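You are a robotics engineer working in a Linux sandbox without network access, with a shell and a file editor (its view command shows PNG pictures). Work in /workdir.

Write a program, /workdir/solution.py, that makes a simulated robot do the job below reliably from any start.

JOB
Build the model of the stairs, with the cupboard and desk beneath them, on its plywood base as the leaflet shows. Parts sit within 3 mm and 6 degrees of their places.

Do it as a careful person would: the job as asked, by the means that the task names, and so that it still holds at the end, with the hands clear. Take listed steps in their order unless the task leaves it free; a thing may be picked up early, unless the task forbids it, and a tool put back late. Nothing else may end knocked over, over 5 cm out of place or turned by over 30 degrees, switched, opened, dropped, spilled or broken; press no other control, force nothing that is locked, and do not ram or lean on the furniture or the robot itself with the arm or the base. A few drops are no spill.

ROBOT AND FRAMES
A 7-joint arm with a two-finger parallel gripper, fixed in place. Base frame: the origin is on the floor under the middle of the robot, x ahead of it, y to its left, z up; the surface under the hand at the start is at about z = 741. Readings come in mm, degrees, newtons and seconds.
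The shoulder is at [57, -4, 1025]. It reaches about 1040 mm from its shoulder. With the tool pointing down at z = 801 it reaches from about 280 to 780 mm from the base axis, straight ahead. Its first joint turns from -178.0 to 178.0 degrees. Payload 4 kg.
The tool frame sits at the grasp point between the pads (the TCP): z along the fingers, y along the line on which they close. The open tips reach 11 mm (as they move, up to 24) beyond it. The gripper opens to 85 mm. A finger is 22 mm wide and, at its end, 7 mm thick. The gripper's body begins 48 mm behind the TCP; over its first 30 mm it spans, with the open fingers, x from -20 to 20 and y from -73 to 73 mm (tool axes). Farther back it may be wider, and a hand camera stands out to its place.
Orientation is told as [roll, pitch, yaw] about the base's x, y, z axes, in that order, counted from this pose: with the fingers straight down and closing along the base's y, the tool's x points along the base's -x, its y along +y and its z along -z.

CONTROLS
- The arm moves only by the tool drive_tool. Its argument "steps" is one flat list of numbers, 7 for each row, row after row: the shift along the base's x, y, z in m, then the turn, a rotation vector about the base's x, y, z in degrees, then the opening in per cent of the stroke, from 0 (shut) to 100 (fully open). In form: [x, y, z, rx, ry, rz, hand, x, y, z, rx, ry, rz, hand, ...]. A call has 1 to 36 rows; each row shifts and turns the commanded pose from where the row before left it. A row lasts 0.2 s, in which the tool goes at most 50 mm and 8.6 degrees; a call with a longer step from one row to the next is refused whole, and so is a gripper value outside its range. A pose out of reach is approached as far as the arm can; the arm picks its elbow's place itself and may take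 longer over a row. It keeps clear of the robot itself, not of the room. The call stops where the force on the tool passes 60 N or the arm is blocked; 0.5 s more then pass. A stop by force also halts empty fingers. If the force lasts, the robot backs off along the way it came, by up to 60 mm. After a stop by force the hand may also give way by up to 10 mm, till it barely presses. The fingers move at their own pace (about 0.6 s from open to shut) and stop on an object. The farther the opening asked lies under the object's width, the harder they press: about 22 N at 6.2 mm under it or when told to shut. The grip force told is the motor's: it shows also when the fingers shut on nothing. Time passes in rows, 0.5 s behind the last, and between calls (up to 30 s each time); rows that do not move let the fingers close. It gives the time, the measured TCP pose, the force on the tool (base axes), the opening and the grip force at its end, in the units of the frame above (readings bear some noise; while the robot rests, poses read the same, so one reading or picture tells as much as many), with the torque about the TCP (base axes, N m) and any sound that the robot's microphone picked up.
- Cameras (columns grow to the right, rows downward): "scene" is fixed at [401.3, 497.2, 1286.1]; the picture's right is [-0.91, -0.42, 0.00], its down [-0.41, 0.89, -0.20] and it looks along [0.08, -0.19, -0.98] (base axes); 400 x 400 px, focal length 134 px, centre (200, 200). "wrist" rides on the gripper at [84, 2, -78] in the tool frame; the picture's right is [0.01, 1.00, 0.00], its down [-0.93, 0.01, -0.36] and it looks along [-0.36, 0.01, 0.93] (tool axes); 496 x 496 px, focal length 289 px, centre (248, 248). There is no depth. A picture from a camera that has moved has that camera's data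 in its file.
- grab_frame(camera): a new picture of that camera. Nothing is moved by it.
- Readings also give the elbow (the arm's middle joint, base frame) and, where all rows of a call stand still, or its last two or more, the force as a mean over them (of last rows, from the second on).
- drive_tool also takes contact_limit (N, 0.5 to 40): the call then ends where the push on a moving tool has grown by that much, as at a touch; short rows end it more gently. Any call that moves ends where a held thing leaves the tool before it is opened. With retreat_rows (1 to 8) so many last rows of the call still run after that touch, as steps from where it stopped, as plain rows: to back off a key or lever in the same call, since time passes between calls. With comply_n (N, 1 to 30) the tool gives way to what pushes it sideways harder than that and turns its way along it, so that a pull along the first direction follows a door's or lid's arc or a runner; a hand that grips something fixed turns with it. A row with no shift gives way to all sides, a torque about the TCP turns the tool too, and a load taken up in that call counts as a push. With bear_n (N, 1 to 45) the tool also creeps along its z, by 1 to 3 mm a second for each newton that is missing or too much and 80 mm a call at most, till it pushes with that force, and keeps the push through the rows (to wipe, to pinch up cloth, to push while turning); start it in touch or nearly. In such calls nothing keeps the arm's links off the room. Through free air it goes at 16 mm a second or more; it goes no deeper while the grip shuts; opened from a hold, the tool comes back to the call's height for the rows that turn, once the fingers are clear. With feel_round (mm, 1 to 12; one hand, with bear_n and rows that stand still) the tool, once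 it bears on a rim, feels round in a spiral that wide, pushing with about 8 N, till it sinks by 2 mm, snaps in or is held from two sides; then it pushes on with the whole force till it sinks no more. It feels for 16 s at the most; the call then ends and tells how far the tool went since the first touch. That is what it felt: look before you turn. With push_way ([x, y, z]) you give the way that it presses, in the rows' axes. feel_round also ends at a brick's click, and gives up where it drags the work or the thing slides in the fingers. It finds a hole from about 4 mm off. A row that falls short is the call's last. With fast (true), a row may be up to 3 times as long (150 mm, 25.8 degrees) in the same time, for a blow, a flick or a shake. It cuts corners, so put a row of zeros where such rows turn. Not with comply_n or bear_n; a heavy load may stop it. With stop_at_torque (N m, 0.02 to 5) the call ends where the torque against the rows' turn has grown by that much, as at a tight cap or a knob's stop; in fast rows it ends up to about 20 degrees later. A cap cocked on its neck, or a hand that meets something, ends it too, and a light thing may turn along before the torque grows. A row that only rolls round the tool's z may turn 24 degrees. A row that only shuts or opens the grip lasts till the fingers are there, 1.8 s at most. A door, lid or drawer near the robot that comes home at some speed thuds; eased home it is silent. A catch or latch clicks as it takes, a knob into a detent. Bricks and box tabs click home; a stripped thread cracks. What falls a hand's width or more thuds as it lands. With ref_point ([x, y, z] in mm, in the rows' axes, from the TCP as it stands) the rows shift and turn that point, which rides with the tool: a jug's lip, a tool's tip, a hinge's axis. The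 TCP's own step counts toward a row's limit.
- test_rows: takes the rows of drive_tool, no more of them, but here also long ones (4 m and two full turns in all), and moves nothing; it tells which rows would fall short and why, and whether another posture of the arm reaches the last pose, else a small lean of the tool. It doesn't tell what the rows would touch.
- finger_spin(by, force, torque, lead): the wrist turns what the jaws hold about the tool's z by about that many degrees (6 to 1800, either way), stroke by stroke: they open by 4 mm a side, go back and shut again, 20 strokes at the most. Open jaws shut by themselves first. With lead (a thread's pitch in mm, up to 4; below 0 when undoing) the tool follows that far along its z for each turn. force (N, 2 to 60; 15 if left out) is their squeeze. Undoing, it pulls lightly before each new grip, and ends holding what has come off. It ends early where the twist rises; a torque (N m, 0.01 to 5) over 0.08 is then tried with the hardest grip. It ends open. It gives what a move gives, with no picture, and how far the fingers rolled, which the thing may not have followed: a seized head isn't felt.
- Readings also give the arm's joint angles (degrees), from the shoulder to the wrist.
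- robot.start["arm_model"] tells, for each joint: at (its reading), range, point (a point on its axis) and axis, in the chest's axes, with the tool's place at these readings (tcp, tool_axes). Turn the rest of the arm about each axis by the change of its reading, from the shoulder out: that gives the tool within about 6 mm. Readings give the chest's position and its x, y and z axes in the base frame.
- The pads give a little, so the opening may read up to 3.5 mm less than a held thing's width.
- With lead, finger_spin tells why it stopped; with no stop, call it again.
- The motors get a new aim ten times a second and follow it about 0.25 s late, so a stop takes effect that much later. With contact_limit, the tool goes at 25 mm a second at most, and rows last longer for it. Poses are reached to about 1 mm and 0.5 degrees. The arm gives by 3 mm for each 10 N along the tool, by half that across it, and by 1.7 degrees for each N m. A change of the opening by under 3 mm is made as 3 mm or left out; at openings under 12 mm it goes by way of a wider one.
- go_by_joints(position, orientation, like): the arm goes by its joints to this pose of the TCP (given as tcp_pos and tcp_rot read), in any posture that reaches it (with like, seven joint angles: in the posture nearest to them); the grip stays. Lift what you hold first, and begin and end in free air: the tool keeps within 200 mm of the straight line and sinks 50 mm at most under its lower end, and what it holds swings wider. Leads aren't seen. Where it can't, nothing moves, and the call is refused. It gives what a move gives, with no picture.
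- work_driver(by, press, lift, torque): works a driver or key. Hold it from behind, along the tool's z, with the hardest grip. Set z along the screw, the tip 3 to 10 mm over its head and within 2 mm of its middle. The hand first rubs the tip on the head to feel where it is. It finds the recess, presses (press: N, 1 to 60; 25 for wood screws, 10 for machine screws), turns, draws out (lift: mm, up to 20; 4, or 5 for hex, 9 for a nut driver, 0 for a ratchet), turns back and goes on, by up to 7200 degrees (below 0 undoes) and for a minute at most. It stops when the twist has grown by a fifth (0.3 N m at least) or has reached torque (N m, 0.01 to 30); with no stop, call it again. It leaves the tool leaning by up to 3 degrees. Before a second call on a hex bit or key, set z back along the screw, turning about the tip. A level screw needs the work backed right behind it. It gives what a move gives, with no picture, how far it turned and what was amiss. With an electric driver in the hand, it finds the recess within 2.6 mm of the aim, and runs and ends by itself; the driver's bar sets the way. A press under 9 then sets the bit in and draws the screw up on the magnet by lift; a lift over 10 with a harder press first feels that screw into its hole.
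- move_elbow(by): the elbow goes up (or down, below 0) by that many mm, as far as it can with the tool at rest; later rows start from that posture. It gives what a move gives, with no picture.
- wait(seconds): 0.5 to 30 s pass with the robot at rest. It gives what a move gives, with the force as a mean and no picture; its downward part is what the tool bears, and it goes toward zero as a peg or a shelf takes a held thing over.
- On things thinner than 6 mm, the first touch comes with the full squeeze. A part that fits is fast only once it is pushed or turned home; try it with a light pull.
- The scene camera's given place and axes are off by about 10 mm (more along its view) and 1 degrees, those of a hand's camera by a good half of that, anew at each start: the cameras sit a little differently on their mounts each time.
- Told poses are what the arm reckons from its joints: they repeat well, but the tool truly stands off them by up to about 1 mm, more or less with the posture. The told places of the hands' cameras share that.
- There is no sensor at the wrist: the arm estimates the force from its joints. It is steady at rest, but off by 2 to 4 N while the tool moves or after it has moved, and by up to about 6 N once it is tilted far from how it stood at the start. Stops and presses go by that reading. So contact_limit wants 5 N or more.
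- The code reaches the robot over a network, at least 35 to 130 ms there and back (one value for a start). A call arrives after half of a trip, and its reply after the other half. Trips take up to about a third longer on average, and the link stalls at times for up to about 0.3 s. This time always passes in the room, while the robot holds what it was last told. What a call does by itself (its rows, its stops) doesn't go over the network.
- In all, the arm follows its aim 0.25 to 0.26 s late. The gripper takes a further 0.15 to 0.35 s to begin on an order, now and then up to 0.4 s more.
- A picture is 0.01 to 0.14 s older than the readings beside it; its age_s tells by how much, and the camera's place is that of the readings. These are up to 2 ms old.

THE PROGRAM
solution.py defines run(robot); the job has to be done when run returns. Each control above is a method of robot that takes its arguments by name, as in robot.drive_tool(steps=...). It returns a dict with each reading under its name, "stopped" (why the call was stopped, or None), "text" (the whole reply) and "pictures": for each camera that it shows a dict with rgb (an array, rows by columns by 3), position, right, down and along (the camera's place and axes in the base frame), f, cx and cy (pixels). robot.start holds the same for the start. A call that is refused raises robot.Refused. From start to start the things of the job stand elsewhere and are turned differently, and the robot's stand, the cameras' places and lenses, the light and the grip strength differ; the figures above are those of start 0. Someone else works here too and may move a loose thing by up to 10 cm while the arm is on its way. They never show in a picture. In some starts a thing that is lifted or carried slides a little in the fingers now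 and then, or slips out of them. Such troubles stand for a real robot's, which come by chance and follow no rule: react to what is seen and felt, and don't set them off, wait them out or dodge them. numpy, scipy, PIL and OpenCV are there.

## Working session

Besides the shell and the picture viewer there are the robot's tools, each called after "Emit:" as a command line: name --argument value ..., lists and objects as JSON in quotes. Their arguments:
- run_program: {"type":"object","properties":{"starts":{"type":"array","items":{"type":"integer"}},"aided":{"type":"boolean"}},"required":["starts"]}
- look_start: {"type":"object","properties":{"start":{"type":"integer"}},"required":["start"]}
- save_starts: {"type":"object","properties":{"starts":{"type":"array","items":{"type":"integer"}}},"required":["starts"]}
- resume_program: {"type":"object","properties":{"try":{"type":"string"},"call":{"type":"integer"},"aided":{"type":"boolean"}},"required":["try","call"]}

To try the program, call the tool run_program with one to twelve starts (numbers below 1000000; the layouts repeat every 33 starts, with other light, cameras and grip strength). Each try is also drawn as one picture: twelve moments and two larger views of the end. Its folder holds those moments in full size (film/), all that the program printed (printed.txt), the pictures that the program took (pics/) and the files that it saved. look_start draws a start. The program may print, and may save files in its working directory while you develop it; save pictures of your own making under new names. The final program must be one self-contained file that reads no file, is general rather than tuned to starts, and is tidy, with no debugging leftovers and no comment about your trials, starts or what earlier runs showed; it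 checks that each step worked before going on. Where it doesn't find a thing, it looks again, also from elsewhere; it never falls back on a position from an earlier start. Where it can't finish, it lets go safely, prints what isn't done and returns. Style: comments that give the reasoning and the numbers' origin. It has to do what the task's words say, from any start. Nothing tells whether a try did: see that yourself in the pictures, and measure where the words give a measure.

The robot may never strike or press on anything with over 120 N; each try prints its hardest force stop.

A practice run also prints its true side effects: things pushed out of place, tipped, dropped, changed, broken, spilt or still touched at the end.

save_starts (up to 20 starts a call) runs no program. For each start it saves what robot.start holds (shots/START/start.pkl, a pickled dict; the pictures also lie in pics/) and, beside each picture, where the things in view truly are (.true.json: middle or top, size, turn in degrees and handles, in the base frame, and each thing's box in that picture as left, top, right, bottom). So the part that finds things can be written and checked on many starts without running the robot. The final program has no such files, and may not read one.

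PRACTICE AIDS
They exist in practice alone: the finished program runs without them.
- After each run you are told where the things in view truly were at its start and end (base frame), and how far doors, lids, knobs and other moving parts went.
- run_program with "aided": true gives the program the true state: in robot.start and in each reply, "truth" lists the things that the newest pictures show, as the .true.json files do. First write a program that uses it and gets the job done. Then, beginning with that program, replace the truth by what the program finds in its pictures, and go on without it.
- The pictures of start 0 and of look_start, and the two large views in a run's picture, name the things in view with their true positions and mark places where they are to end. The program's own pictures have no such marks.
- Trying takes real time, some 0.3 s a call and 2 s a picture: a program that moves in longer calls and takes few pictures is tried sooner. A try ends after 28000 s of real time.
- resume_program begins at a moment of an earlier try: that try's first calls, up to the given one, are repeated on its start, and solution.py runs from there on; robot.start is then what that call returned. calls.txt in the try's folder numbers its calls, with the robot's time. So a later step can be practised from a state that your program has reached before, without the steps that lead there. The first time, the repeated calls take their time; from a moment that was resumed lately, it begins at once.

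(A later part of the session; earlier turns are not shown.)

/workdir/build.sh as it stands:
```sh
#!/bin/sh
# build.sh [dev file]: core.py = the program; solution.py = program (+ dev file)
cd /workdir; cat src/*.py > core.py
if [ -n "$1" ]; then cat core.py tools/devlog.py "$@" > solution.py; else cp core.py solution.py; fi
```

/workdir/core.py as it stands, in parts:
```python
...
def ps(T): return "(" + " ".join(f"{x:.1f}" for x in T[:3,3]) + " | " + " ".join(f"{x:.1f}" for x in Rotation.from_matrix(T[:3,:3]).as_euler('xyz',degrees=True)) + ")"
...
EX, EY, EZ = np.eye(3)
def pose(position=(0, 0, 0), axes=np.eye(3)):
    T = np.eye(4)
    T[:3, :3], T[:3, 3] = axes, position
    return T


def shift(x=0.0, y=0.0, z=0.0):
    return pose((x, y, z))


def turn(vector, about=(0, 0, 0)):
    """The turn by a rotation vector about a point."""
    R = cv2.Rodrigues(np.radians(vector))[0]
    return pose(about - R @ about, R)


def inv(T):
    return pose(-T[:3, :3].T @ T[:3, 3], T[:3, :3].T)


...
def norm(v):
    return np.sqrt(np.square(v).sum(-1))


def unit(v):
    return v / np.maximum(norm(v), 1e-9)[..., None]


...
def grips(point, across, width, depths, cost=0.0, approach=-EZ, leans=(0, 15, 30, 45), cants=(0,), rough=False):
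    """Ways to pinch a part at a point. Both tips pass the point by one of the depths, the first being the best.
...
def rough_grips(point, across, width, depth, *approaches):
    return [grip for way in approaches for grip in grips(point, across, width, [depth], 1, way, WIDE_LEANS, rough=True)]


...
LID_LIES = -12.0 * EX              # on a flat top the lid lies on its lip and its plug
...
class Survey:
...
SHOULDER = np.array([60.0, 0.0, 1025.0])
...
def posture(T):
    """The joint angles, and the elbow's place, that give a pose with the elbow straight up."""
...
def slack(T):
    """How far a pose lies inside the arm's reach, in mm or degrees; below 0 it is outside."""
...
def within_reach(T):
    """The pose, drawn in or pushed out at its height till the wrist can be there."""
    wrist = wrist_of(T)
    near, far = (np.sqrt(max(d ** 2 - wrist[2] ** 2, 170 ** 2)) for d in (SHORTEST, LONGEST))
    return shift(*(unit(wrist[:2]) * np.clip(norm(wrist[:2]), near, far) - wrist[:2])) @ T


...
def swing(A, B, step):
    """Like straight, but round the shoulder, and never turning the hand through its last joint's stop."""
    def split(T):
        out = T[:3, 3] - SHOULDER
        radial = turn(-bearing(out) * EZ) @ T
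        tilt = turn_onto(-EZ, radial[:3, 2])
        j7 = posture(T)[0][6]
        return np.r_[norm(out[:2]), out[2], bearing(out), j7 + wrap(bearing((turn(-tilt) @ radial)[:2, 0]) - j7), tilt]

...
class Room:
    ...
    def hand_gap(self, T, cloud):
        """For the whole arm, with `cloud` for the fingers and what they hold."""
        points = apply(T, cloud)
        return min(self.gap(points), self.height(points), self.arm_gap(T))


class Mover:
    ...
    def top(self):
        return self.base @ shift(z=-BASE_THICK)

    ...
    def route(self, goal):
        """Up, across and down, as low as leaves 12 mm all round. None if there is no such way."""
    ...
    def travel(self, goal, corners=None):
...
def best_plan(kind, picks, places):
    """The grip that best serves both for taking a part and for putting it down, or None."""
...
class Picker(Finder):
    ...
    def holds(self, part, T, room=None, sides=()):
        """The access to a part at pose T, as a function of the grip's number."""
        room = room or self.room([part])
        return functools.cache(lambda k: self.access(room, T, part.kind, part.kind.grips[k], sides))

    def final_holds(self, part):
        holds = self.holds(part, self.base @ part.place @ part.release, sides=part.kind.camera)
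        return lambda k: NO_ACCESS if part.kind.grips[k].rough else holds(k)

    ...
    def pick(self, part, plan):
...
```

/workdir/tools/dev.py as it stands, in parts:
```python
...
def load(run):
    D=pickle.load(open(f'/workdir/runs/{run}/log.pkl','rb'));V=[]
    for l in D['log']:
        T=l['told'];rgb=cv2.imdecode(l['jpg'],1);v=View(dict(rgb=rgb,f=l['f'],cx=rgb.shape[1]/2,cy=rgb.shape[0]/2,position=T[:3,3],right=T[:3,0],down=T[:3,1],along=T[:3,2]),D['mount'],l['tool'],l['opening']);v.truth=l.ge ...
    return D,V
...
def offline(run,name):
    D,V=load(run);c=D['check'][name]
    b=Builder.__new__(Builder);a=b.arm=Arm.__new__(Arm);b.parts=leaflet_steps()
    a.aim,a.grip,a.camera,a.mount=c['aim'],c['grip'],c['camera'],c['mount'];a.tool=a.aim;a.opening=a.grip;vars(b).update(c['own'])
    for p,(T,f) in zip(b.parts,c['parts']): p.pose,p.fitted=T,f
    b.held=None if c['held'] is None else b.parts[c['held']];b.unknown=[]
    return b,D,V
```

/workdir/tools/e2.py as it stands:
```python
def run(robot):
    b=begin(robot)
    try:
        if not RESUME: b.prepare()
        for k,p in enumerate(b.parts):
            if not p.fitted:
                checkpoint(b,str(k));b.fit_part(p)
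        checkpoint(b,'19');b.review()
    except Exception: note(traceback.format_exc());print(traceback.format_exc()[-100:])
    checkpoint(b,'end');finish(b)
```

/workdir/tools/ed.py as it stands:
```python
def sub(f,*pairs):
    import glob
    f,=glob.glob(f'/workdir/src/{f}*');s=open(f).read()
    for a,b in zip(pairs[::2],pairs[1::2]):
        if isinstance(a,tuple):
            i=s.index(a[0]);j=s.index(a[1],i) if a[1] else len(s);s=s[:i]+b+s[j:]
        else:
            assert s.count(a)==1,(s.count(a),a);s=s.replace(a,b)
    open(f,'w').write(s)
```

```bash
cd /workdir; cat tools/e4.py; cut -c1-220 runs/014_start8/notes.txt | head -70; cat tools/t11.py; cat tools/dev.py
```

```text
def run(robot):
    b=begin(robot);a=b.arm;p=b.parts[3];ECHO[0]=False
    try:
        for phi,bb,ask,lean in VAR:
            a.grip=STROKE
            try:
                c=apply(p.pose,LID.centre);views=[b.look_at(c,180,bearing(c-SHOULDER)+s,35) for s in(-50,50)];b.remeasure(p,views[:1]);b.remeasure(p,views)
            except Trouble: b.find_again(p)
            R=turn(-phi*EX);ac=R[:3,1];ap=-R[:3,2];w=53+abs(phi)/3
            best=None
            for g in grips(np.array([0,25,0])-ac*w/2,ac,w,[bb],0,ap,(lean,)):
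                T=p.pose@g.pose;s=min(slack(T),b.room([p]).arm_gap(T)*3)
                if best is None or s>best[0]: best=s,g
            g=best[1];tool=p.pose@g.pose;a.grip=72;b.travel(tool@shift(z=-30));a.drive(straight(a.aim,tool,5),contact_limit=8)
            h=b.room().height(apply(tool,finger_cloud(w)))
            a.set_grip(ask);s=f'phi {phi} b {bb} ask {ask} lean {lean} floor {h:.1f} | shut {a.opening} rise {(a.tool-tool)[2,3]:.1f} F {a.force[2]:.0f} grip {a.robot.last["finger_force"]}'
            up=shift(z=12)@tool;a.glide(straight(a.aim,up,6));s+=f' | lifted {a.opening}'
            a.drive([shift(x=d)@up for d in(25,0,-25,0)*3]);s+=f' shaken {a.opening} {a.robot.last["finger_force"]}'
            v=a.view();sc,T=max((rate(LID,a.tool@turn(c*EX,(0,0,20))@shift(z=z)@inv(g.pose),[v],[],True) for c in(-12,-6,0,6,12) for z in(0,3,6)),key=lambda x:x[0]);mark(v,LID,T)
            print(s,v.id,f'{sc:.2f}',ps(inv(a.tool@inv(g.pose))@T))
            a.drive(straight(a.aim,tool,3),contact_limit=6);b.withdraw(72)
    except Exception: print(traceback.format_exc())
    finish(b)
  [101] wait 
 remeasure 0 0.91 0.91 119 0.99 (-453.4 -149.5 -10.2 | -11.8 -0.1 134.8)
 decoy 0.74 0.90
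 remeasure 1 0.84 0.79 121 0.99 (-453.2 -149.5 -10.4 | -11.8 -0.1 134.8)
 remeasure 3 0.91 0.91 119 0.99 (-453.6 -149.3 -10.4 | -11.8 -0.1 134.8)
 decoy 0.73 0.90
 remeasure 4 0.84 0.79 121 0.99 (-453.3 -149.6 -10.5 | -11.9 -0.1 134.9)
 remeasure 6 0.91 0.91 119 0.99 (-452.8 -149.9 -10.4 | -11.8 -0.1 135.0)
 decoy 0.75 0.90
 remeasure 7 0.84 0.79 121 0.99 (-452.5 -150.1 -10.2 | -11.9 -0.1 135.0)
  [137] drive_tool stopped in row 6: the held thing left the tool; the commanded pose is now the measured one
 remeasure 9 0.04 0.04 119 0.00 (-452.7 -149.7 -10.2 | -12.0 0.1 133.3)
 hunt [11, 12, 13] 0.89 (-397.1 -85.3 7.5 | -12.0 0.0 135.7)
 hunt [14, 15, 16] 0.90 (-397.5 -85.3 7.5 | -11.8 -0.1 135.7)
 remeasure 18 0.90 0.90 120 0.99 (-396.7 -83.8 -10.4 | -11.8 -0.0 135.6)
 decoy 0.73 0.89
 remeasure 19 0.91 0.93 111 0.99 (-396.8 -84.0 -10.4 | -11.8 -0.1 135.6)
 remeasure 21 0.90 0.90 120 0.99 (-396.4 -84.0 -10.5 | -11.8 -0.1 135.3)
 decoy 0.73 0.89
 remeasure 22 0.91 0.92 111 0.99 (-396.5 -84.1 -10.4 | -11.8 -0.1 135.3)
 remeasure 24 0.59 0.60 119 0.99 (-396.2 -82.7 -11.5 | -14.7 0.4 135.7)
 decoy 0.81 0.59
 hunt [26, 27, 28] 0.90 (-394.6 -80.9 7.8 | -11.7 -0.0 135.3)
 hunt [29, 30, 31] 0.92 (-394.7 -81.2 7.6 | -11.7 -0.0 135.3)
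 remeasure 33 0.90 0.90 120 0.99 (-393.4 -79.7 -10.3 | -11.8 -0.0 135.2)
 decoy 0.74 0.89
 remeasure 34 0.91 0.93 111 0.99 (-393.3 -79.7 -10.1 | -11.9 -0.1 135.2)
  [227] drive_tool stopped in row 4: the held thing left the tool; the commanded pose is now the measured one
 remeasure 36 0.50 0.50 120 0.71 (-388.3 -80.3 -8.3 | -11.5 0.6 133.9)
 decoy 0.53 0.36
 hunt [38, 39, 40] 0.91 (-400.3 -92.3 7.6 | -11.6 0.0 133.5)
 hunt [41, 42, 43] 0.89 (-400.5 -92.1 7.6 | -11.7 -0.1 133.6)
  [254] drive_tool stopped in row 3: the held thing left the tool; the commanded pose is now the measured one
 remeasure 45 0.90 0.90 120 0.99 (-398.0 -93.3 -10.4 | -11.8 -0.1 133.5)
 decoy 0.73 0.89
 remeasure 46 0.91 0.93 111 0.99 (-398.1 -93.6 -10.4 | -11.8 -0.1 133.5)
  [267] drive_tool stopped in row 11: the held thing left the tool; the commanded pose is now the measured one
 remeasure 48 0.29 0.29 119 0.64 (-399.9 -92.8 -10.9 | -12.8 -0.0 132.7)
  [278] move_elbow 
 hunt [50, 51, 52] 0.91 (-416.5 -103.8 7.6 | -11.7 0.0 133.2)
 hunt [53, 54, 55] 0.89 (-416.5 -103.9 7.5 | -11.8 -0.1 133.2)
  [294] drive_tool stopped in row 12: the held thing left the tool; the commanded pose is now the measured one
 remeasure 57 0.27 0.27 119 0.52 (-417.3 -104.7 -10.2 | -12.7 -0.4 135.6)
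 hunt [59, 60, 61] 0.90 (-402.8 -79.7 7.6 | -11.8 -0.1 136.6)
 hunt [62, 63, 64] 0.92 (-403.0 -79.7 7.5 | -11.8 -0.0 136.6)
# offline dry run of the planner through a whole layout
from dev import *
import core
def dry(b,only=None,say=print):
    out=[]
    b.pick=lambda part,plan:None;b.set_down=lambda *a:None;b.travel=lambda *a:None;b.remeasure=lambda *a:None;b.find_again=lambda p:None
    a=b.arm;a.view=lambda:None;a.drive=a.glide=lambda *x,**k:True;a.force=0
    for k,p in enumerate(b.parts):
        s='';t=time.time()
        if (only is None or k in only) and not p.fitted:
            for it in range(7):
                plan=b.choose(p)
                if plan: s+=f'{plan.cost:.1f}';break
                n=len(NOTES)
                try: b.bring_within_reach(p)
                except Trouble: s+='STUCK';break
                l=[x for x in NOTES[n:] if x.startswith(('slide','stopover'))][0]
                s+='R' if l.startswith('stop') else ('S' if 'True' in l else 's')+l.split()[2]+','
            else: s+='LOOP'
            out.append(f'{k}:{s}'+(f'({time.time()-t:.0f}s)' if time.time()-t>5 else ''))
        p.pose,p.fitted=b.base@p.place,True
    return ' '.join(out)
if __name__=='__main__':
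    ECHO[0]='-v' in sys.argv
    for run in sys.argv[1:]:
        if run[0]!='-':
            b,D,V=offline(*(run.split(':')+['0'])[:2]);print(run,dry(b),flush=True)
import sys; sys.path.insert(0,'/workdir'); sys.path.insert(0,'/workdir/tools')
import pickle, json, time, os
from core import *
from PIL import Image
np.set_printoptions(precision=2,suppress=True,linewidth=170)
def x1views():
    L=pickle.load(open('/workdir/data/x1j.pkl','rb'))
    m=twist(np.load('/workdir/data/x1_cal.npy'));V=[]
    for l in L:
        l['pic']['rgb']=cv2.imdecode(l['pic']['jpg'],1);V.append(View(l['pic'],m,pose(l['p'],l['R']),l['opening']))
    return V,m
def overlay(v,items,size=470,crop=True,blockers=(),label='',mask=False,pad=15,raw=False):
    uvs=[v.project(apply(T,v.outline(s,T,[b for b in blockers if b[1] is not T])[0])) for s,T in items]
    H=v.rgb.shape[0];a=np.vstack(uvs) if uvs else np.zeros((0,2))
    if crop and len(a): c=(a.min(0)+a.max(0))/2;h=(a.max(0)-a.min(0)).max()/2+pad
    else: c=np.array([H/2,H/2]);h=H/2
    k=size/(2*h);M=np.array([[k,0,-(c[0]-h)*k],[0,k,-(c[1]-h)*k]])
    rgb=v.rgb.copy()
    if mask: rgb[...,2][v.free==0]=130
    im=cv2.warpAffine(rgb,M,(size,size),flags=cv2.INTER_CUBIC)
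    for j,uv in enumerate([] if raw else uvs):
        for p in (uv-(c-h))*k: cv2.circle(im,tuple(int(round(q*8)) for q in p),6,[(0,255,255),(255,0,255),(255,0,0),(0,90,255),(0,255,0)][j%5],-1,cv2.LINE_AA,3)
    cv2.putText(im,label,(3,14),0,.45,(255,255,0),1);return im
def sheet(ims,cols=4,out='/workdir/v/a.png'):
    ims=list(ims)
    while len(ims)%cols: ims.append(ims[0]*0)
    Image.fromarray(np.vstack([np.hstack(ims[i:i+cols]) for i in range(0,len(ims),cols)])).save(out)
def load(run):
    D=pickle.load(open(f'/workdir/runs/{run}/log.pkl','rb'));V=[]
    for l in D['log']:
        T=l['told'];rgb=cv2.imdecode(l['jpg'],1);v=View(dict(rgb=rgb,f=l['f'],cx=rgb.shape[1]/2,cy=rgb.shape[0]/2,position=T[:3,3],right=T[:3,0],down=T[:3,1],along=T[:3,2]),D['mount'],l['tool'],l['opening']);v.truth=l.get('truth');v.id=len(V);v.log=l;V.append(v)
    return D,V
ECHO[0]=True
def offline(run,name):
    D,V=load(run);c=D['check'][name]
    b=Builder.__new__(Builder);a=b.arm=Arm.__new__(Arm);b.parts=leaflet_steps()
    a.aim,a.grip,a.camera,a.mount=c['aim'],c['grip'],c['camera'],c['mount'];a.tool=a.aim;a.opening=a.grip;vars(b).update(c['own'])
    for p,(T,f) in zip(b.parts,c['parts']): p.pose,p.fitted=T,f
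    b.held=None if c['held'] is None else b.parts[c['held']];b.unknown=[]
    return b,D,V
```

```bash
cd /workdir; ./build.sh tools/e2.py; awk '/checkpoint 18/,0' runs/013_start9/notes.txt | grep -v REVIEW | cut -c1-200 | head -70; grep -n -B8 "no free way" runs/013_start10/notes.txt | cut -c1-200 | head -40
```

```text
== checkpoint 18 call 378 t 766.90 real 845
stopover 6.64 0 (301.0 -10.0 -1.2 | -37.8 27.2 -19.5)
pick handrail 3.73 0.00 1.11 2.62 26 16 (0.0 -17.9 0.0 | 90.0 33.0 180.0)
 remeasure 126 0.63 0.63 208 0.96 (-14.7 -165.3 -0.4 | -90.2 0.0 -50.5)
 decoy 0.45 0.61
 remeasure 127 0.68 0.72 181 0.98 (-14.2 -165.1 -0.4 | -90.2 0.0 -50.4)
 at (0.4 0.2 0.7 | 0.1 -0.0 0.2) [-1.3 -0.2 -1.6]
 shut 10.10 (0.5 0.0 -0.2 | 0.1 -0.0 0.2) [-1.2 -0.9 -1.2] 80.00
 held 128 0.78 92 (-0.0 -0.8 0.2 | -0.0 0.2 -0.2) 10.10 
 held 129 0.79 91 (0.0 -0.6 0.3 | 0.0 0.2 -0.0) 10.10 
 down (-0.4 0.8 0.1 | -0.4 -0.1 0.0) [-0.2  0.   1. ] True
pick handrail 2.91 0.75 1.20 0.96 28 28 (-6.4 0.0 15.9 | 180.0 15.0 180.0)
 remeasure 130 0.34 0.35 237 0.36 (300.7 -9.8 -2.7 | -0.0 32.8 -2.8)
TROUBLE the handrail is not where it was
 hunt [131, 132, 133] 0.59 (299.6 -21.0 15.1 | 2.3 33.0 -1.6)
 hunt [134, 135, 136] 0.63 (299.7 -20.7 15.8 | 0.8 32.8 -2.4)
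pick handrail 2.34 0.00 1.58 0.76 28 28 (0.0 0.0 13.9 | 180.0 0.0 180.0)
 remeasure 137 0.59 0.59 237 0.97 (299.8 -21.1 -2.8 | 0.4 33.1 -2.7)
 decoy 0.46 0.57
 remeasure 138 0.62 0.66 177 0.99 (300.0 -21.1 -3.0 | 0.2 33.0 -2.8)
 at (0.5 -0.4 0.1 | 0.1 -0.1 -0.0) [ 0.1 -0.3  0.1]
 shut 12.10 (0.5 -0.4 0.1 | 0.1 -0.0 -0.0) [-0.2 -0.2  0. ] 79.60
 held 139 0.80 108 (-2.3 -0.5 2.5 | 0.1 2.2 -0.2) 12.10 
 aim off [0.4  1.34]
TROUBLE there is no free way for the arm
 held 140 0.78 108 (-0.0 0.0 -0.0 | 0.0 -0.2 0.0) 12.10 
 down (-0.3 0.1 0.7 | -0.1 0.5 0.2) [0.4 0.  0.5] True
 hunt [141, 142, 143] 0.61 (299.4 -21.3 15.5 | 0.8 32.9 -2.8)
 hunt [144, 145, 146] 0.61 (299.3 -21.5 15.4 | 0.2 32.9 -3.2)
pick handrail 2.36 0.00 1.60 0.76 28 28 (0.0 0.0 13.9 | 180.0 0.0 180.0)
 remeasure 147 0.60 0.60 237 0.97 (299.7 -21.7 -2.8 | -0.3 33.2 -3.5)
 decoy 0.47 0.58
 remeasure 148 0.63 0.68 176 0.98 (299.9 -21.4 -2.4 | -0.5 33.0 -3.5)
 at (-0.0 -0.4 0.8 | -0.1 0.2 -0.1) [ 1.   0.1 -0.5]
 shut 12.10 (0.3 0.0 0.3 | 0.2 -0.1 0.0) [ 1.3 -0.6  0.1] 79.90
 held 149 0.78 108 (-2.2 -0.6 2.6 | -0.0 2.3 -0.2) 12.10 
 aim off [-0.11  1.4 ]
TROUBLE there is no free way for the arm
 held 150 0.79 108 (-0.1 0.0 0.0 | 0.0 -0.1 -0.0) 12.10 
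 down (-0.2 -0.2 0.4 | -0.1 0.2 -0.2) [ 0.6 -1.2  0.4] True
 hunt [151, 152, 153] 0.61 (298.9 -21.1 15.2 | 4.1 32.8 -1.0)
 hunt [154, 155, 156] 0.61 (299.0 -20.8 15.7 | 0.1 32.9 -3.2)
pick handrail 2.39 0.00 1.63 0.76 28 28 (0.0 0.0 13.9 | 180.0 0.0 180.0)
 remeasure 157 0.59 0.59 237 0.97 (299.2 -21.3 -2.7 | -0.4 33.0 -3.4)
 decoy 0.46 0.57
 remeasure 158 0.64 0.71 177 0.98 (299.4 -20.8 -2.2 | -0.6 32.9 -3.5)
 at (0.2 -0.5 0.3 | -0.1 0.1 0.0) [ 0.1 -1.6  0.9]
 shut 12.10 (0.1 -0.5 0.1 | -0.1 0.1 0.0) [-0.2 -1.6  0.5] 79.80
 held 159 0.77 109 (-1.1 -0.8 0.5 | -0.0 0.6 -0.1) 12.10 
 aim off [-0.  -1.4]
TROUBLE there is no free way for the arm
 held 160 0.79 109 (-0.1 0.0 0.1 | -0.0 0.0 0.0) 12.10 
 down (-0.2 -0.2 1.0 | -0.1 0.6 -0.2) [ 0.3 -1.2  1.3] True
 hunt [161, 162, 163] 0.61 (298.0 -21.1 15.3 | 2.8 32.9 -1.8)
 hunt [164, 165, 166] 0.60 (298.2 -20.9 15.7 | -4.1 32.9 -5.5)
pick handrail 2.90 0.75 1.19 0.96 28 28 (-6.4 0.0 15.9 | 180.0 15.0 180.0)
 remeasure 167 0.59 0.59 237 0.97 (298.2 -21.2 -2.6 | -3.9 33.1 -5.5)
 decoy 0.45 0.57
 remeasure 168 0.63 0.68 204 0.98 (298.3 -20.9 -2.9 | -3.6 33.2 -5.3)
 at (0.3 -0.5 -1.3 | 0.4 0.0 0.0) [ 0.2 -0.1 -0.8]
 shut 12.50 (0.5 -0.4 -1.2 | 0.1 0.3 -0.2) [ 0.2 -1.  -1. ] 79.70
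 held 169 0.75 115 (-0.1 -1.0 1.0 | -0.2 -0.8 0.4) 12.50 
 aim off [-0.26  1.37]
 held 170 0.70 115 (0.0 0.1 0.2 | -0.0 -0.1 0.0) 12.50 
 sight 170 0.67 674 (0.3 -0.2 0.5 | 0.0 0.0 0.0)
 hover (0.0 -0.5 13.6 | 0.0 -0.2 -0.1) [-0.6 -0.7 -0.8]
 held 171 0.70 115 (-0.0 0.1 0.1 | -0.0 -0.1 -0.0) 12.50 
 sight 171 0.70 601 (0.5 0.1 0.5 | -0.0 0.0 0.0)
 hover (-0.0 1.7 13.1 | -0.1 -0.2 -0.1) [-1.  -0.8 -0.9]
 down (0.8 1.9 8.6 | 0.3 -1.0 -0.2) [-0.2 -0.8  0.6] True
80- hunt [36, 37, 38] 0.88 (-334.5 -47.1 -0.6 | -0.1 -0.0 146.8)
81-pick desk well 9.87 4.00 2.70 3.18 19.40 19.40 (43.0 0.0 30.8 | 180.0 0.0 90.0)
82- remeasure 39 0.90 0.90 206 0.98 (-334.4 -47.1 -18.3 | -0.2 -0.3 146.8)
83- remeasure 40 0.88 0.86 195 0.98 (-334.4 -46.7 -18.2 | -0.1 -0.2 146.8)
84- at (-0.1 -0.5 0.2 | -0.0 0.1 -0.1) [ 0.9 -1.2  1.1]
85- shut 3.60 (-0.1 -0.5 0.2 | -0.0 0.1 -0.1) [ 0.7 -1.3  1.2] 47.30
86- held 41 0.86 141 (-0.2 -0.1 0.1 | 0.1 0.3 -0.2) 3.60 TRUE [-0.9 -0.   0.9] foot 1.2 tilt 0
87- aim off [ 1.33 -0.45]
88:TROUBLE there is no free way for the arm
```

```bash
cd /workdir/tools; cat > t15.py <<'E'
from dev import *
def eul(p,e): return pose(p,Rotation.from_euler('xyz',e,degrees=True).as_matrix())
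def case(run,ck,k,P,G):
    b,D,V=offline(run,ck);p=b.parts[k];p.pose=b.base@P
    plan=best_plan(p.kind,b.holds(p,p.pose),b.final_holds(p));print(plan.cost,ps(plan.grip.pose))
    a=b.arm;p.pose=p.pose@plan.pick.twin;a.aim=a.tool=shift(z=24)@p.pose@plan.grip.pose;b.held=p;b.in_hand=inv(plan.grip.pose);a.opening=plan.grip.width;a.grip=0
    goal=b.base@shift(z=p.kind.entry+16)@p.place@plan.place.twin@plan.grip.pose
    return b,goal
if __name__=='__main__':
  for args in (('013_start9','18',18,eul((300,-21.1,-3),(.2,33,-2.8)),0),('013_start10','2',2,eul((-334.4,-46.7,-18.2),(0,0,146.8)),0)):
    b,goal=case(*args);start=b.arm.aim;print('route',b.route(goal) is not None)
    room,cloud=b.room(),b.load();print(slack(start),slack(goal),room.hand_gap(start,cloud),room.hand_gap(goal,cloud),np.round(posture(start)[0]),np.round(posture(goal)[0]))
    for h in np.arange(min(start[2,3],goal[2,3]),b.top[2,3]+480,45):
        A,B=(within_reach(shift(z=max(h-T[2,3],0))@T) for T in (start,goal))
        print(int(h),[(round(min(slack(T) for T in swing(X,Y,14))),round(min(room.hand_gap(T,cloud) for T in swing(X,Y,14)),1)) for X,Y in((start,A),(A,B),(goal,B))],np.round(posture(min(swing(A,B,14),key=slack))[0]))
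E
python3 t15.py
```

```text
2.456514640735399 (0.0 0.0 13.9 | 180.0 0.0 180.0)
route False
22.949089602266483 39.0120300172637 14.0 10.4297182222221 [  5.  70.   0.  41. -26.  90. 131.] [49. 32.  0. 74. -0. 74. 85.]
800 [(23, 14.0), (24, np.float64(-10.6)), (39, np.float64(10.4))] [  7.  68.   0.  44. -25.  89. 130.]
845 [(19, 14.0), (20, np.float64(-8.5)), (39, np.float64(10.4))] [  7.  65.   0.  42. -25.  93. 128.]
890 [(14, 14.0), (15, np.float64(-4.1)), (39, np.float64(10.4))] [  7.  62.   0.  39. -25.  98. 126.]
935 [(7, 14.0), (10, np.float64(-3.1)), (39, np.float64(10.4))] [  7.  61.   0.  34. -26. 103. 123.]
980 [(0, 14.0), (5, np.float64(-3.8)), (39, np.float64(10.4))] [  7.  59.   0.  30. -27. 108. 120.]
1025 [(-1, 14.0), (1, np.float64(-1.8)), (32, 14.0)] [  7.  56.   0.  30. -27. 112. 118.]
1070 [(-4, 14.0), (-3, 14.0), (25, 14.0)] [  7.  52.   0.  29. -28. 116. 116.]
1115 [(-8, 14.0), (-7, 14.0), (16, 14.0)] [  7.  48.   0.  28. -29. 120. 113.]
1160 [(-12, 14.0), (-11, 14.0), (7, 14.0)] [  7.  44.   0.  27. -31. 124. 111.]
1205 [(-15, 14.0), (-15, 14.0), (-1, 14.0)] [  7.  40.   0.  27. -32. 128. 108.]
8.709315089480032 (43.0 0.0 30.8 | 180.0 0.0 90.0)
route False
7.471901510408657 46.62737202755088 14.0 5.999999999999886 [ 70.  70.   0.  31.   0.  79. 109.] [29. 46.  0. 72.  0. 62.  3.]
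802 [(7, 14.0), (10, np.float64(-11.0)), (47, np.float64(6.0))] [ 69.  69.   0.  33.  -0.  78. 107.]
847 [(1, np.float64(7.1)), (3, np.float64(-6.0)), (47, np.float64(6.0))] [ 69.  67.   0.  29.  -0.  84. 107.]
892 [(0, np.float64(1.8)), (2, np.float64(-6.0)), (47, 14.0)] [ 69.  64.   0.  28.  -0.  88. 107.]
937 [(0, np.float64(-3.1)), (2, np.float64(-2.1)), (40, 14.0)] [ 69.  60.   0.  28.   0.  92. 107.]
982 [(0, np.float64(-5.4)), (1, 14.0), (33, 14.0)] [ 69.  56.   0.  28.  -0.  96. 107.]
1027 [(0, np.float64(-6.0)), (1, 14.0), (26, 14.0)] [ 69.  52.   0.  27.  -0. 100. 107.]
1072 [(0, np.float64(-6.0)), (1, 14.0), (17, 14.0)] [ 69.  48.   0.  27.  -0. 104. 107.]
1117 [(0, np.float64(-5.9)), (0, 14.0), (7, 14.0)] [ 69.  44.   0.  27.  -0. 109. 107.]
1162 [(0, np.float64(-5.9)), (0, 14.0), (0, 14.0)] [ 46.  40.   0.  27.   0. 113.  47.]
1207 [(-5, np.float64(-5.9)), (-5, 14.0), (-5, 14.0)] [ 46.  35.   0.  27.   0. 118.  49.]
```

```bash
cd /workdir; for r in 013_start7 013_start9; do grep REVIEW runs/$r/notes.txt | cut -c8-70 | paste - - | column -t -s$'\t'; done; cat runs/01[0-3]*/notes.txt | grep INSPECT | awk '{n=$2; i=3; if ($3 !~ /^[0-9]/) {n=$2"_"$3; i=4}; s[n]=s[n]" "$i} END {for (k in s) print k, s[k]}' | cut -c1-330
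```

```text
desk_leg  0.62 0.68 0.67 0.72 0.65 0.68 0.64 0.66 0.65 0.72 0.61 0.68 0.64 0.66
wall_string  0.54 0.60 0.67 0.66 0.56 0.63 0.55 0.63 0.73 0.59
desk_lid  0.78 0.64 0.76 0.71 0.65 0.63 0.73 0.75 0.47 0.77 0.65
open_string  0.83 0.89 0.86 0.87 0.90 0.88 0.81 0.85 0.89 0.80
cupboard  0.84 0.74 0.70 0.78 0.75 0.75 0.70 0.82 0.78 0.74 0.79 0.79 0.69 0.59
baluster  0.79 0.77 0.75 0.79 0.72 0.68 0.69 0.70 0.70 0.73 0.71 0.70 0.74 0.78 0.79 0.79 0.77 0.76 0.71 0.76 0.74 0.74 0.76 0.79
handrail  0.82 0.72 0.74 0.67
newel_post  0.64 0.63 0.51 0.56 0.56 0.53 0.63 0.61 0.62 0.56 0.59
tread  0.79 0.83 0.76 0.77 0.84 0.89 0.82 0.79 0.84 0.93 0.83 0.87 0.92 0.85 0.80 0.74 0.86 0.82 0.89 0.81 0.79 0.80 0.75 0.79 0.88 0.80 0.85 0.77 0.81 0.83 0.87 0.81 0.78 0.83 0.71 0.84 0.91 0.82 0.85 0.86 0.84 0.87 0.87 0.86 0.83 0.84 0.94 0.84 0.79 0.79 0.76 0.80 0.79
desk_well  0.80 0.80 0.80 0.77 0.81 0.79 0.83 0.83 0.85 0.81 0.88 0.86 0.90 0.82bash: column: command not found
bash: column: command not found
```

```bash
cd /workdir; awk '/checkpoint 3/,/checkpoint 4/' runs/013_start10/notes.txt | grep -v "sight\|hover" | cut -c1-170 | head -60
```

```text
== checkpoint 3 call 168 t 405.90 real 428
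pick desk lid 5.08 3.02 0.95 1.12 73.50 73.50 (19.8 -7.3 13.2 | 165.9 14.6 176.4)
 remeasure 63 0.88 0.88 123 0.99 (-338.0 -208.3 -1.1 | -1.6 5.3 -107.0)
 decoy 0.70 0.87
 remeasure 64 0.86 0.86 133 0.99 (-338.2 -208.4 -1.3 | -1.6 5.8 -106.9)
 at (0.4 0.1 -0.1 | -0.2 -0.0 -0.1) [-1.6  0.5  0. ]
 shut 54.80 (-0.5 1.3 -6.2 | 0.7 0.1 -0.2) [-0.7 -2.   9.5] 51.50
 held 65 0.43 111 (1.7 -0.3 5.8 | 3.7 -1.0 0.8) 54.00 TRUE [-0.6  0.8  0.7] foot -4.7 tilt 9
 aim off [-1.24  0.65]
 held 66 0.41 111 (-0.1 0.1 -0.1 | -0.2 -0.2 -0.1) 54.00 TRUE [-1.2 -0.7 -0. ] foot -6.6 tilt 13
 held 67 0.48 116 (6.1 0.3 -1.9 | -0.4 -0.7 -0.2) 54.00 TRUE [ 2.6 -6.5  0.4] foot -6.2 tilt 13
 down (-0.7 0.6 7.1 | -0.0 0.0 -0.0) [ 1.3 -2.3  0. ] True
  [184] drive_tool the tool went since the first touch: [-0.1, 2.5, -2.1]
 felt (-2.9 2.1 4.9 | -0.5 -0.1 -0.3) [-4.  -1.6  7.5] False
 held 68 0.39 118 (0.0 0.0 -0.4 | -0.0 -0.1 -0.2) 54.40 TRUE [ 2.9 -5.8  0.4] foot -5.4 tilt 12
 down (-0.8 0.6 5.4 | 0.1 -0.2 0.4) [ 1.6 -0.2 -0.5] True
  [189] drive_tool the tool went since the first touch: [2.7, -2.1, 0.5]
 felt (2.6 2.6 5.9 | 0.2 0.1 -1.2) [-2.2  2.6  4.5] False
 held 69 0.42 87 (-6.9 -0.9 -2.1 | -2.8 -0.8 -0.4) 54.40 TRUE [ 0.3 -0.3 -1.6] foot -5.7 tilt 12
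 down (-0.0 0.4 5.5 | -0.0 -0.1 0.0) [ 0.1 -1.  -0.8] True
  [194] drive_tool the tool went since the first touch: [-0.9, 0.8, 0.1]
 felt (-1.1 -0.5 5.5 | -0.6 -0.1 1.3) [-3.  -5.5  6.1] False
 held 70 0.49 91 (4.7 -0.1 -0.4 | 0.4 2.1 0.4) 54.40 TRUE [ 2.4 -4.2 -1.2] foot -4.7 tilt 10
 down (0.1 0.2 10.6 | 0.2 0.2 -0.1) [-1.7 -3.5  0.7] True
  [199] drive_tool the tool went since the first touch: [-0.5, -1.6, 0.0]
 felt (0.9 -0.9 10.5 | 0.3 0.0 0.7) [ 0.8 -3.9  5.5] False
 held 71 0.44 87 (-3.1 -0.3 -0.3 | -3.2 -1.1 0.5) 54.00 TRUE [ 0.5 -1.9 -1.6] foot -5.0 tilt 12
 down (-0.2 0.1 11.1 | -0.3 -0.1 -0.0) [-0.4 -3.4  1.2] True
  [204] drive_tool the tool went since the first touch: [1.4, -2.5, -0.7]
 felt (2.6 -0.4 10.3 | -0.1 -0.0 0.3) [-2.  -4.1  6.1] False
 held 72 0.46 86 (-1.7 0.4 -2.4 | 0.3 -1.5 0.3) 54.00 TRUE [-0.5 -0.6 -4. ] foot -7.0 tilt 9
 down (-0.9 0.2 13.7 | 0.1 0.0 0.6) [-0.2 -0.2  1.4] True
  [209] drive_tool the tool went since the first touch: [0.8, 0.6, -0.2]
 felt (-0.7 1.6 13.2 | -0.1 0.0 -1.0) [-5.3 -5.1  7.7] False
 held 73 0.50 86 (-0.2 -0.9 3.1 | -2.7 -0.6 0.5) 54.00 TRUE [-0.7  0.5 -0.5] foot -3.9 tilt 10
 down (-0.4 -1.1 11.3 | 0.4 -0.1 0.4) [-0.2 -0.8  0.6] True
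  [214] drive_tool the tool went since the first touch: [-2.1, -1.9, -1.5]
 felt (0.2 -3.5 9.3 | 0.1 -0.2 -0.5) [ 1.1 -1.1  6.1] False
 held 74 0.46 87 (-0.4 -0.3 0.1 | 0.1 -0.4 0.2) 54.00 TRUE [-0.5  0.6 -0.3] foot -3.8 tilt 8
 down (1.4 0.6 11.0 | 0.2 0.1 -0.3) [ 0.9 -2.5  0.4] True
  [219] drive_tool the tool went since the first touch: [3.4, -0.5, -6.5] / stopped in row 2: it sank and bears again, or is held from two sides; the commanded pose is no
 felt (3.2 3.3 4.0 | -0.5 -0.3 0.0) [ 1.2 -1.1  1.1] True
 held 75 0.42 87 (0.0 0.1 -0.7 | -0.1 0.2 0.3) 54.00 TRUE [-0.6  0.  -1.5] foot -5.5 tilt 8
 down (0.9 1.4 -2.8 | -0.0 0.0 0.2) [-0.7 -3.4  1.5] True
INSPECT desk lid 0.47 (-0.8 -0.8 1.4 | 0.1 -1.5 -0.1) TRUE [-1.1 -1.8 -5.4] foot -12.4 tilt 16
== checkpoint 4 call 227 t 609.10 real 688
```

```bash
cd /workdir; paste <(grep REVIEW runs/013_start7/notes.txt | cut -c8-70| sed 's/ TR.*//') <(grep REVIEW runs/013_start9/notes.txt | cut -c8-70 | sed 's/ TR.*//; s/^[a-z ]*//'); python3 - <<'E'
import glob,re,collections
S=collections.defaultdict(list)
for f in glob.glob('/workdir/runs/01[0-3]*/notes.txt'):
    k=None
    for l in open(f):
        if l.startswith('pick'): k=re.match(r'pick ([a-z ]*) ',l)[1]
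        if l.startswith(' held'): S[k].append(float(l.split()[2]))
import numpy as np
for k,v in S.items(): print(k,len(v),np.sort(v)[:6],np.median(v))
E
```

```text
cupboard 0.76 145 (0.4 0.2 0.5 | -0.1 -0.1 0.4)	0.64 190 (0.2 0.1 0.1 | -0.1 -0.1 -0.6)
desk leg 0.76 69 (-0.1 0.2 -0.0 | 0.0 -0.1 0.8)	0.62 79 (-0.0 0.3 0.0 | 0.2 0.0 0.1)
desk well 0.69 49 (0.1 0.0 0.3 | -0.2 -0.0 -0.5)	0.64 25 (0.0 0.0 0.1 | -0.1 -0.0 -0.1)
desk lid 0.75 230 (0.5 0.2 0.6 | -0.5 0.1 -0.0)	0.71 229 (0.6 -0.7 0.3 | -0.4 0.1 0.4)
wall string 0.64 238 (-0.3 0.1 0.5 | -0.1 -0.1 -0.1)	0.55 178 (-0.3 -0.0 0.2 | -0.2 0.3 -0.3)
open string 0.89 619 (-0.4 0.5 0.3 | -0.0 0.0 0.0)	0.82 633 (-0.1 0.4 -0.3 | 0.0 0.0 -0.0)
tread 0.77 260 (0.2 0.9 0.3 | -0.1 0.1 0.1)	0.68 278 (0.5 0.8 0.1 | -0.3 0.0 -0.0)
tread 0.76 237 (0.2 0.6 0.2 | -0.2 0.2 0.1)	0.70 272 (-0.3 0.2 -0.1 | -0.3 0.1 -0.5)
tread 0.73 261 (0.1 0.5 0.2 | -0.2 0.2 -0.2)	0.64 283 (0.1 0.2 -0.2 | -0.4 0.2 -0.3)
tread 0.68 254 (0.0 0.6 0.2 | -0.1 0.1 -0.5)	0.57 270 (0.1 0.4 -0.3 | -0.3 0.1 -0.2)
tread 0.72 293 (-0.3 0.4 0.2 | -0.1 0.0 -0.6)	0.61 223 (0.1 0.2 -0.4 | -0.3 -0.2 -0.3)
tread 0.76 324 (-0.7 0.7 0.1 | -0.1 -0.0 -0.3)	0.66 213 (-0.3 0.6 -0.6 | -0.2 -0.2 -0.1)
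baluster 0.75 302 (-0.1 0.5 0.4 | 0.0 0.1 0.0)	0.65 319 (-0.3 0.0 0.1 | -0.0 0.2 0.0)
baluster 0.74 305 (-0.6 -0.1 0.4 | -0.1 0.2 -0.0)	0.63 320 (-0.0 0.3 -0.0 | 0.2 -0.1 0.0)
baluster 0.76 315 (-0.5 0.2 0.3 | 0.0 0.0 -0.0)	0.68 308 (0.0 0.6 -0.1 | 0.1 -0.0 0.0)
baluster 0.76 319 (-0.5 0.3 0.2 | 0.1 0.1 0.0)	0.66 239 (-0.5 0.7 -0.1 | 0.3 0.3 0.0)
newel post 0.71 255 (0.1 0.7 0.5 | 0.0 -0.1 0.0)	0.69 296 (0.3 0.6 0.5 | -0.1 0.0 -0.0)
newel post 0.90 242 (-0.6 0.8 0.2 | 0.1 0.2 0.0)	0.86 224 (-0.1 0.6 -0.2 | 0.1 -0.0 -0.0)
handrail 0.77 550 (0.4 1.2 0.3 | -1.4 -0.0 -0.9) 	0.69 638 (0.6 1.3 -0.4 | -0.4 0.1 -0.4) 
cupboard 52 [0.59 0.6  0.6  0.61 0.62 0.63] 0.73
desk leg 63 [0.5  0.5  0.51 0.51 0.51 0.52] 0.57
desk well 45 [0.75 0.75 0.76 0.77 0.77 0.79] 0.85
desk lid 61 [0.39 0.41 0.42 0.42 0.42 0.43] 0.65
wall string 214 [0.47 0.48 0.48 0.5  0.52 0.52] 0.61
open string 31 [0.76 0.77 0.79 0.8  0.81 0.81] 0.87
tread 165 [0.72 0.72 0.72 0.74 0.75 0.75] 0.85
baluster 73 [0.55 0.57 0.57 0.58 0.58 0.6 ] 0.7
newel post 34 [0.48 0.53 0.53 0.53 0.55 0.56] 0.615
handrail 29 [0.65 0.68 0.69 0.7  0.7  0.71] 0.77
```

```bash
cd /workdir/tools; cat > mv.py <<'E'
# moves of things that the hand was not near
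import pickle,glob,sys,numpy as np
for d in sorted(sum([glob.glob(f'/workdir/runs/{a}*/log.pkl') for a in sys.argv[1:]],[])):
    D=pickle.load(open(d,'rb'));last={};out=[];done=set()
    for i,l in enumerate(D['log']):
        for t in l.get('truth') or []:
            n=t['name'];c=np.array(t['centre'],float)
            if n in last and n not in done and np.linalg.norm(c-last[n][0])>8:
                done.add(n)
                if abs(c[2]-last[n][0][2])<12: out.append(f"{n} v{last[n][1]}-{i} by {np.round(c-last[n][0])} hand {np.linalg.norm(l['tool'][:3,3]-last[n][0]):.0f}")
            last[n]=c,i
    print(d.split('/')[-2],out)
E
python3 mv.py 008 010 011 013; grep -l "not where it was" ../runs/*/notes.txt | while read f; do echo $f $(grep "not where it was" $f | sort | uniq -c | cut -c1-40); done
```

```text
008_start2 ['stair tread v0-0 by [134. -87.   0.] hand 345', 'baluster v0-0 by [-71.  51.   0.] hand 406', 'newel post v14-15 by [ 99. -71.   0.] hand 361']
010_start0 ['stair tread v0-0 by [  27. -171.    0.] hand 337', 'baluster v0-0 by [ 18. -80.   0.] hand 366', 'model desk lid v63-64 by [55. 59. -9.] hand 46']
010_start1 ['stair tread v0-0 by [  -4. -137.    0.] hand 357', 'newel post v0-2 by [ 3. 46.  0.] hand 362', 'baluster v0-7 by [ -3. -40.   0.] hand 321', 'model desk lid v37-38 by [-23.   0.   0.] hand 224']
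010_start12 ['stair tread v0-0 by [  -6. -193.    0.] hand 320', 'newel post v0-0 by [ 2. 42.  0.] hand 380', 'baluster v14-15 by [  -4. -128.    0.] hand 378', 'model desk lid v37-38 by [-36. -38.   0.] hand 242']
010_start6 ['stair tread v0-0 by [ 110. -115.   -2.] hand 347', 'baluster v1-1 by [-34.  31.   0.] hand 360', 'newel post v6-7 by [ 60. -53.   0.] hand 310']
011_start1 ['stair tread v0-0 by [  -4. -137.    0.] hand 357', 'newel post v0-2 by [ 3. 46.  0.] hand 362', 'baluster v0-7 by [ -3. -40.   0.] hand 322']
011_start12 ['stair tread v0-0 by [  -6. -193.    0.] hand 321', 'newel post v0-0 by [ 2. 42.  0.] hand 380', 'baluster v14-15 by [  -4. -128.    0.] hand 378']
011_start3 ['stair tread v0-0 by [  75. -129.    0.] hand 321', 'baluster v0-0 by [ 78. -92.   0.] hand 395', 'newel post v0-0 by [ 26. -30.   0.] hand 421']
011_start4 ['stair tread v0-0 by [  19. -211.    4.] hand 329', 'baluster v0-0 by [  1. -40.   0.] hand 426', 'newel post v0-0 by [   4. -168.    0.] hand 368']
011_start5 ['stair tread v0-0 by [104. -84.   0.] hand 342', 'newel post v0-0 by [ 32. -25.   0.] hand 406', 'baluster v0-1 by [-37.  28.   0.] hand 358']
011_start6 ['stair tread v0-0 by [ 110. -115.   -2.] hand 347', 'baluster v1-1 by [-34.  31.   0.] hand 360', 'newel post v6-7 by [ 60. -53.   0.] hand 311', 'model desk well v31-32 by [ 14. -64.   0.] hand 38']
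013_start10 ['stair tread v0-0 by [ 89. -99.   0.] hand 352', 'baluster v0-0 by [-47.  75.   0.] hand 410']
013_start7 ['stair tread v0-0 by [140. -81.   3.] hand 350', 'baluster v0-0 by [-63.  61.   0.] hand 408', 'newel post v14-15 by [ 117. -112.    0.] hand 354']
013_start8 ['stair tread v0-0 by [  42. -112.    0.] hand 343', 'baluster v0-0 by [-10.  45.   0.] hand 368']
013_start9 ['stair tread v0-0 by [105. -67.   3.] hand 329', 'baluster v0-0 by [ 28. -28.   0.] hand 412']
../runs/010_start0/notes.txt 1 TROUBLE the desk lid is not wher 1 TROUBLE the tread is not where i
../runs/011_start5/notes.txt 1 TROUBLE the handrail is not wher
../runs/011_start6/notes.txt 1 TROUBLE the desk well is not whe
../runs/013_start10/notes.txt 1 TROUBLE the desk well is not whe
../runs/013_start7/notes.txt 1 TROUBLE the handrail is not wher
../runs/013_start9/notes.txt 1 TROUBLE the handrail is not wher
```

```bash
cd /workdir; cut -c1-200 runs/014_start8/printed.txt; cat tools/t4.py | head -30; ls shots | head -30 | tr '\n' ' '
```

```text
phi 0 b 0.6 ask 0 lean 0 floor 0.3 | shut 52.7 rise 0.6 F 2 grip 82.0 | lifted 52.7 shaken 52.7 81.7 2 0.84 (0.1 -0.1 -0.1 | 1.1 0.0 -0.0)
phi 0 b 0.6 ask 50 lean 0 floor 0.2 | shut 53.0 rise -0.0 F 1 grip 23.8 | lifted 53.0 shaken 53.0 22.6 5 0.84 (-0.4 -0.0 0.2 | -0.1 0.3 0.2)
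phi 0 b 1.5 ask 0 lean 0 floor -0.4 | shut 52.7 rise 1.6 F 5 grip 79.4 | lifted 52.7 shaken 0.0 47.7 8 -0.03 (-0.3 -0.8 -3.4 | -6.2 0.8 0.3)
phi -3 b 1.5 ask 0 lean 0 floor -0.2 | shut 53.0 rise 3.1 F 3 grip 81.4 | lifted 52.7 shaken 52.7 76.0 17 0.85 (0.0 -0.7 -3.5 | 4.5 0.0 -0.0)
phi -3 b 1.5 ask 50.5 lean 0 floor -0.1 | shut 53.7 rise 0.5 F 2 grip 29.3 | lifted 53.7 shaken 53.7 29.0 20 0.85 (0.1 -0.3 -0.7 | 1.1 -0.2 -0.0)
phi -6 b 1.8 ask 0 lean 0 floor -0.1 | shut 53.0 rise 4.5 F 5 grip 80.2 | lifted 52.7 shaken 52.7 76.4 23 0.85 (0.4 -0.8 -4.1 | 7.1 -0.1 -0.1)
phi -6 b 1.8 ask 51 lean 0 floor -0.0 | shut 54.1 rise 2.0 F 4 grip 29.5 | lifted 53.7 shaken 53.7 26.3 32 0.86 (-0.2 -0.7 -2.4 | 3.9 -0.1 0.0)
phi -13.3 b 2 ask 54.5 lean 0 floor -0.9 | shut 56.1 rise 3.6 F 4 grip 18.3 | lifted 63.2 shaken 54.7 0.1 35 0.24 (1.1 0.5 0.8 | -4.4 -1.1 0.5)
phi -13.3 b 4 ask 54.5 lean 0 floor -3.3 | shut 56.4 rise 5.0 F 8 grip 16.4 | lifted 54.1 shaken 54.1 3.4 44 0.85 (-0.2 -1.0 -6.3 | 11.8 -0.0 -0.0)
phi -13.3 b 4 ask 0 lean 0 floor -3.3 | shut 54.4 rise 9.8 F 13 grip 83.6 | lifted 53.0 shaken 0.0 74.1 47 0.11 (0.5 0.7 -6.1 | 4.7 -0.9 0.4)
phi 0 b 1 ask 0 lean 30 floor -0.1 | shut 53.0 rise -0.0 F 3 grip 82.6 | lifted 53.0 shaken 0.0 12.5 56 0.13 (1.8 -0.1 -4.2 | 6.2 -1.7 1.6)
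Traceback (most recent call last):
  File "solution.py", line 1874, in run
    g=best[1];tool=p.pose@g.pose;a.grip=72;b.travel(tool@shift(z=-30));a.drive(straight(a.aim,tool,5),contact_limit=8)
                                           ~~~~~~~~^^^^^^^^^^^^^^^^^^^
  File "solution.py", line 1037, in travel
    raise Trouble("there is no free way for the arm")
<run_path>.Trouble: there is no free way for the arm

# t4.py RUN... : offline first search, compared with the run's
from dev import *
import re
ECHO[0]=False
for run in sys.argv[1:]:
    b,D,V=offline(run,'0');old=[p.pose for p in b.parts];NOTES.clear();t=time.time()
    for p in b.parts: p.pose=None
    b.find_parts(V[8:18])
    f=sorted((float(re.search(r' (-?\d\.\d\d) ',l)[1]),l.split()[1][:4]+l.split()[2][:4]) for l in NOTES if l.startswith('found'));n=sorted((float(re.search(r' (-?\d\.\d\d) ',l)[1]),l.split()[1][:4]+l.split()[2][:4]) for l in NOTES if l.startswith('   next'))
    d=[min(norm(apply(p.pose,p.shape.centre)-apply(T,p.shape.centre)) for T,q in zip(old,b.parts) if q.kind is p.kind and T is not None) if p.pose is not None else 999 for p in b.parts]
    if os.environ.get("V"): print("\n".join(l for l in NOTES if l.startswith("   next") and float(re.search(r" (-?\d\.\d\d) ",l)[1])>.38))
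    print(run,len(f),f[:3],n[-2:],'moved %.1f'%max(d),b.parts[int(np.argmax(d))].kind.name,'%.0fs'%(time.time()-t),flush=True)
0 1 10 11 12 13 14 15 16 17 18 19 2 3 4 5 6 7 8 9 
```

```bash
cd /workdir/tools; python3 - <<'E'
from ed import sub
sub('25',
'''# pose is the tool's, in the part's frame. A rough grip only serves to set a fallen part on another face.
Grip = collections.namedtuple("Grip", "cost pose width rough")''',
'''# pose is the tool's, in the part's frame; squeeze is the opening that the fingers are told to close to.
# A rough grip only serves to set a part on another face.
Grip = collections.namedtuple("Grip", "cost pose width rough squeeze", defaults=[0.0])''',
('''    [grip for x in (0, -25, 25) for grip in grips((x, -2.5, -6.7)''','''    + rough_grips((0, -2.8, 0)'''),
'''    # Where the tips can pass the lip's edge, they do. Else they pinch the top lightly, or the lip's slope squeezes it out.
    [grip for x in (0, -25, 25) for grip in
     grips((x, -2.5, -6.7), turn(LID_LIES)[1, :3], 57.5, [4], abs(x) / 15, -turn(LID_LIES)[2, :3])]
    + [grip._replace(squeeze=49.5) for x in (0, -25, 25) for grip in
       grips((x, -1.5, 0), EY, 53, [0.7], 2 + abs(x) / 15)]
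''')
sub('60',
('''    def route(self, goal):''','''    def travel('''),
'''    def route(self, goal, detours=False):
        """Up, across and down, as low as leaves 12 mm all round. None if there is no such way."""
        room, cloud, start = self.room(), self.load(), self.arm.aim
        least, heights = min(slack(start), slack(goal), 0) - 3, self.top[2, 3] + np.arange(0, 480, 15)

        def free(A, B, margin):
            return all(slack(T) > least and room.hand_gap(T, cloud) > margin for T in swing(A, B, 14))

        def lifted(T, height):
            return within_reach(shift(z=max(height - T[2, 3], 0)) @ T)

        def rises(T, U):
            return free(T, U, min(room.hand_gap(T, cloud) - 1.5, 5))
        for height in heights[heights > min(start[2, 3], goal[2, 3]) - 15]:
            A, B = lifted(start, height), lifted(goal, height)
            if free(A, B, 12):
                if rises(start, A) and rises(goal, B):
                    return [start, A, B, goal]
                break
        if not detours:
            return None

        # Far out, the hand cannot rise much before it has come in. Try ways round one more corner.
        ups, downs = ([T] + [U for U in (lifted(T, h) for h in heights[::3] if h > T[2, 3]) if rises(T, U)]
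                      for T in (start, goal))
        corners = [lifted(pose(out * unit((T[:3, 3] - SHOULDER) * (1, 1, 0))) @ T, height)
                   for T in [start] + swing(start, goal, 120) for out in (0, -70, -140, 70) for height in heights[8::4]]
        for C in sorted(corners, key=lambda C: norm((C - start)[:3, 3]) + norm((C - goal)[:3, 3])):
            if free(C, C, 12):
                A, B = (next((T for T in column[::-1] if rises(T, C)), None) for column in (ups, downs))
                if A is not None and B is not None:
                    return [start, A, C, B, goal]
        return None

''',
'corners = corners or self.route(goal)','corners = corners or self.route(goal, detours=True)',
'(arm.opening < 1.5 or','(arm.opening < arm.grip + 1.5 or',
'''        self.unknown = []                    # space''','''        self.plan = None                     # how the hand last went for it
        self.failures = collections.Counter()      # by grip
        self.unknown = []                    # space''')
E
cd ..; ./build.sh tools/e2.py; cd tools; sed -i "s/print('route',b.route(goal) is not None)/t=time.time();r=b.route(goal,True);print(time.time()-t,[ps(inv(b.base)@T) for T in r or []]);continue/" t15.py; python3 t15.py
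```

```text
2.456514640735399 (0.0 0.0 13.9 | 180.0 0.0 180.0)
0.5689051151275635 ['(307.6 -21.5 32.7 | 179.8 -33.0 177.2)', '(295.6 -36.2 252.0 | 179.8 -33.0 177.2)', '(146.3 -8.8 222.0 | -176.0 -16.0 178.0)', '(-2.0 -40.0 387.0 | 180.0 0.0 180.0)', '(-2.0 -40.0 217.9 | 180.0 0.0 180.0)']
8.709315089480032 (43.0 0.0 30.8 | 180.0 0.0 90.0)
4.8173370361328125 []
```

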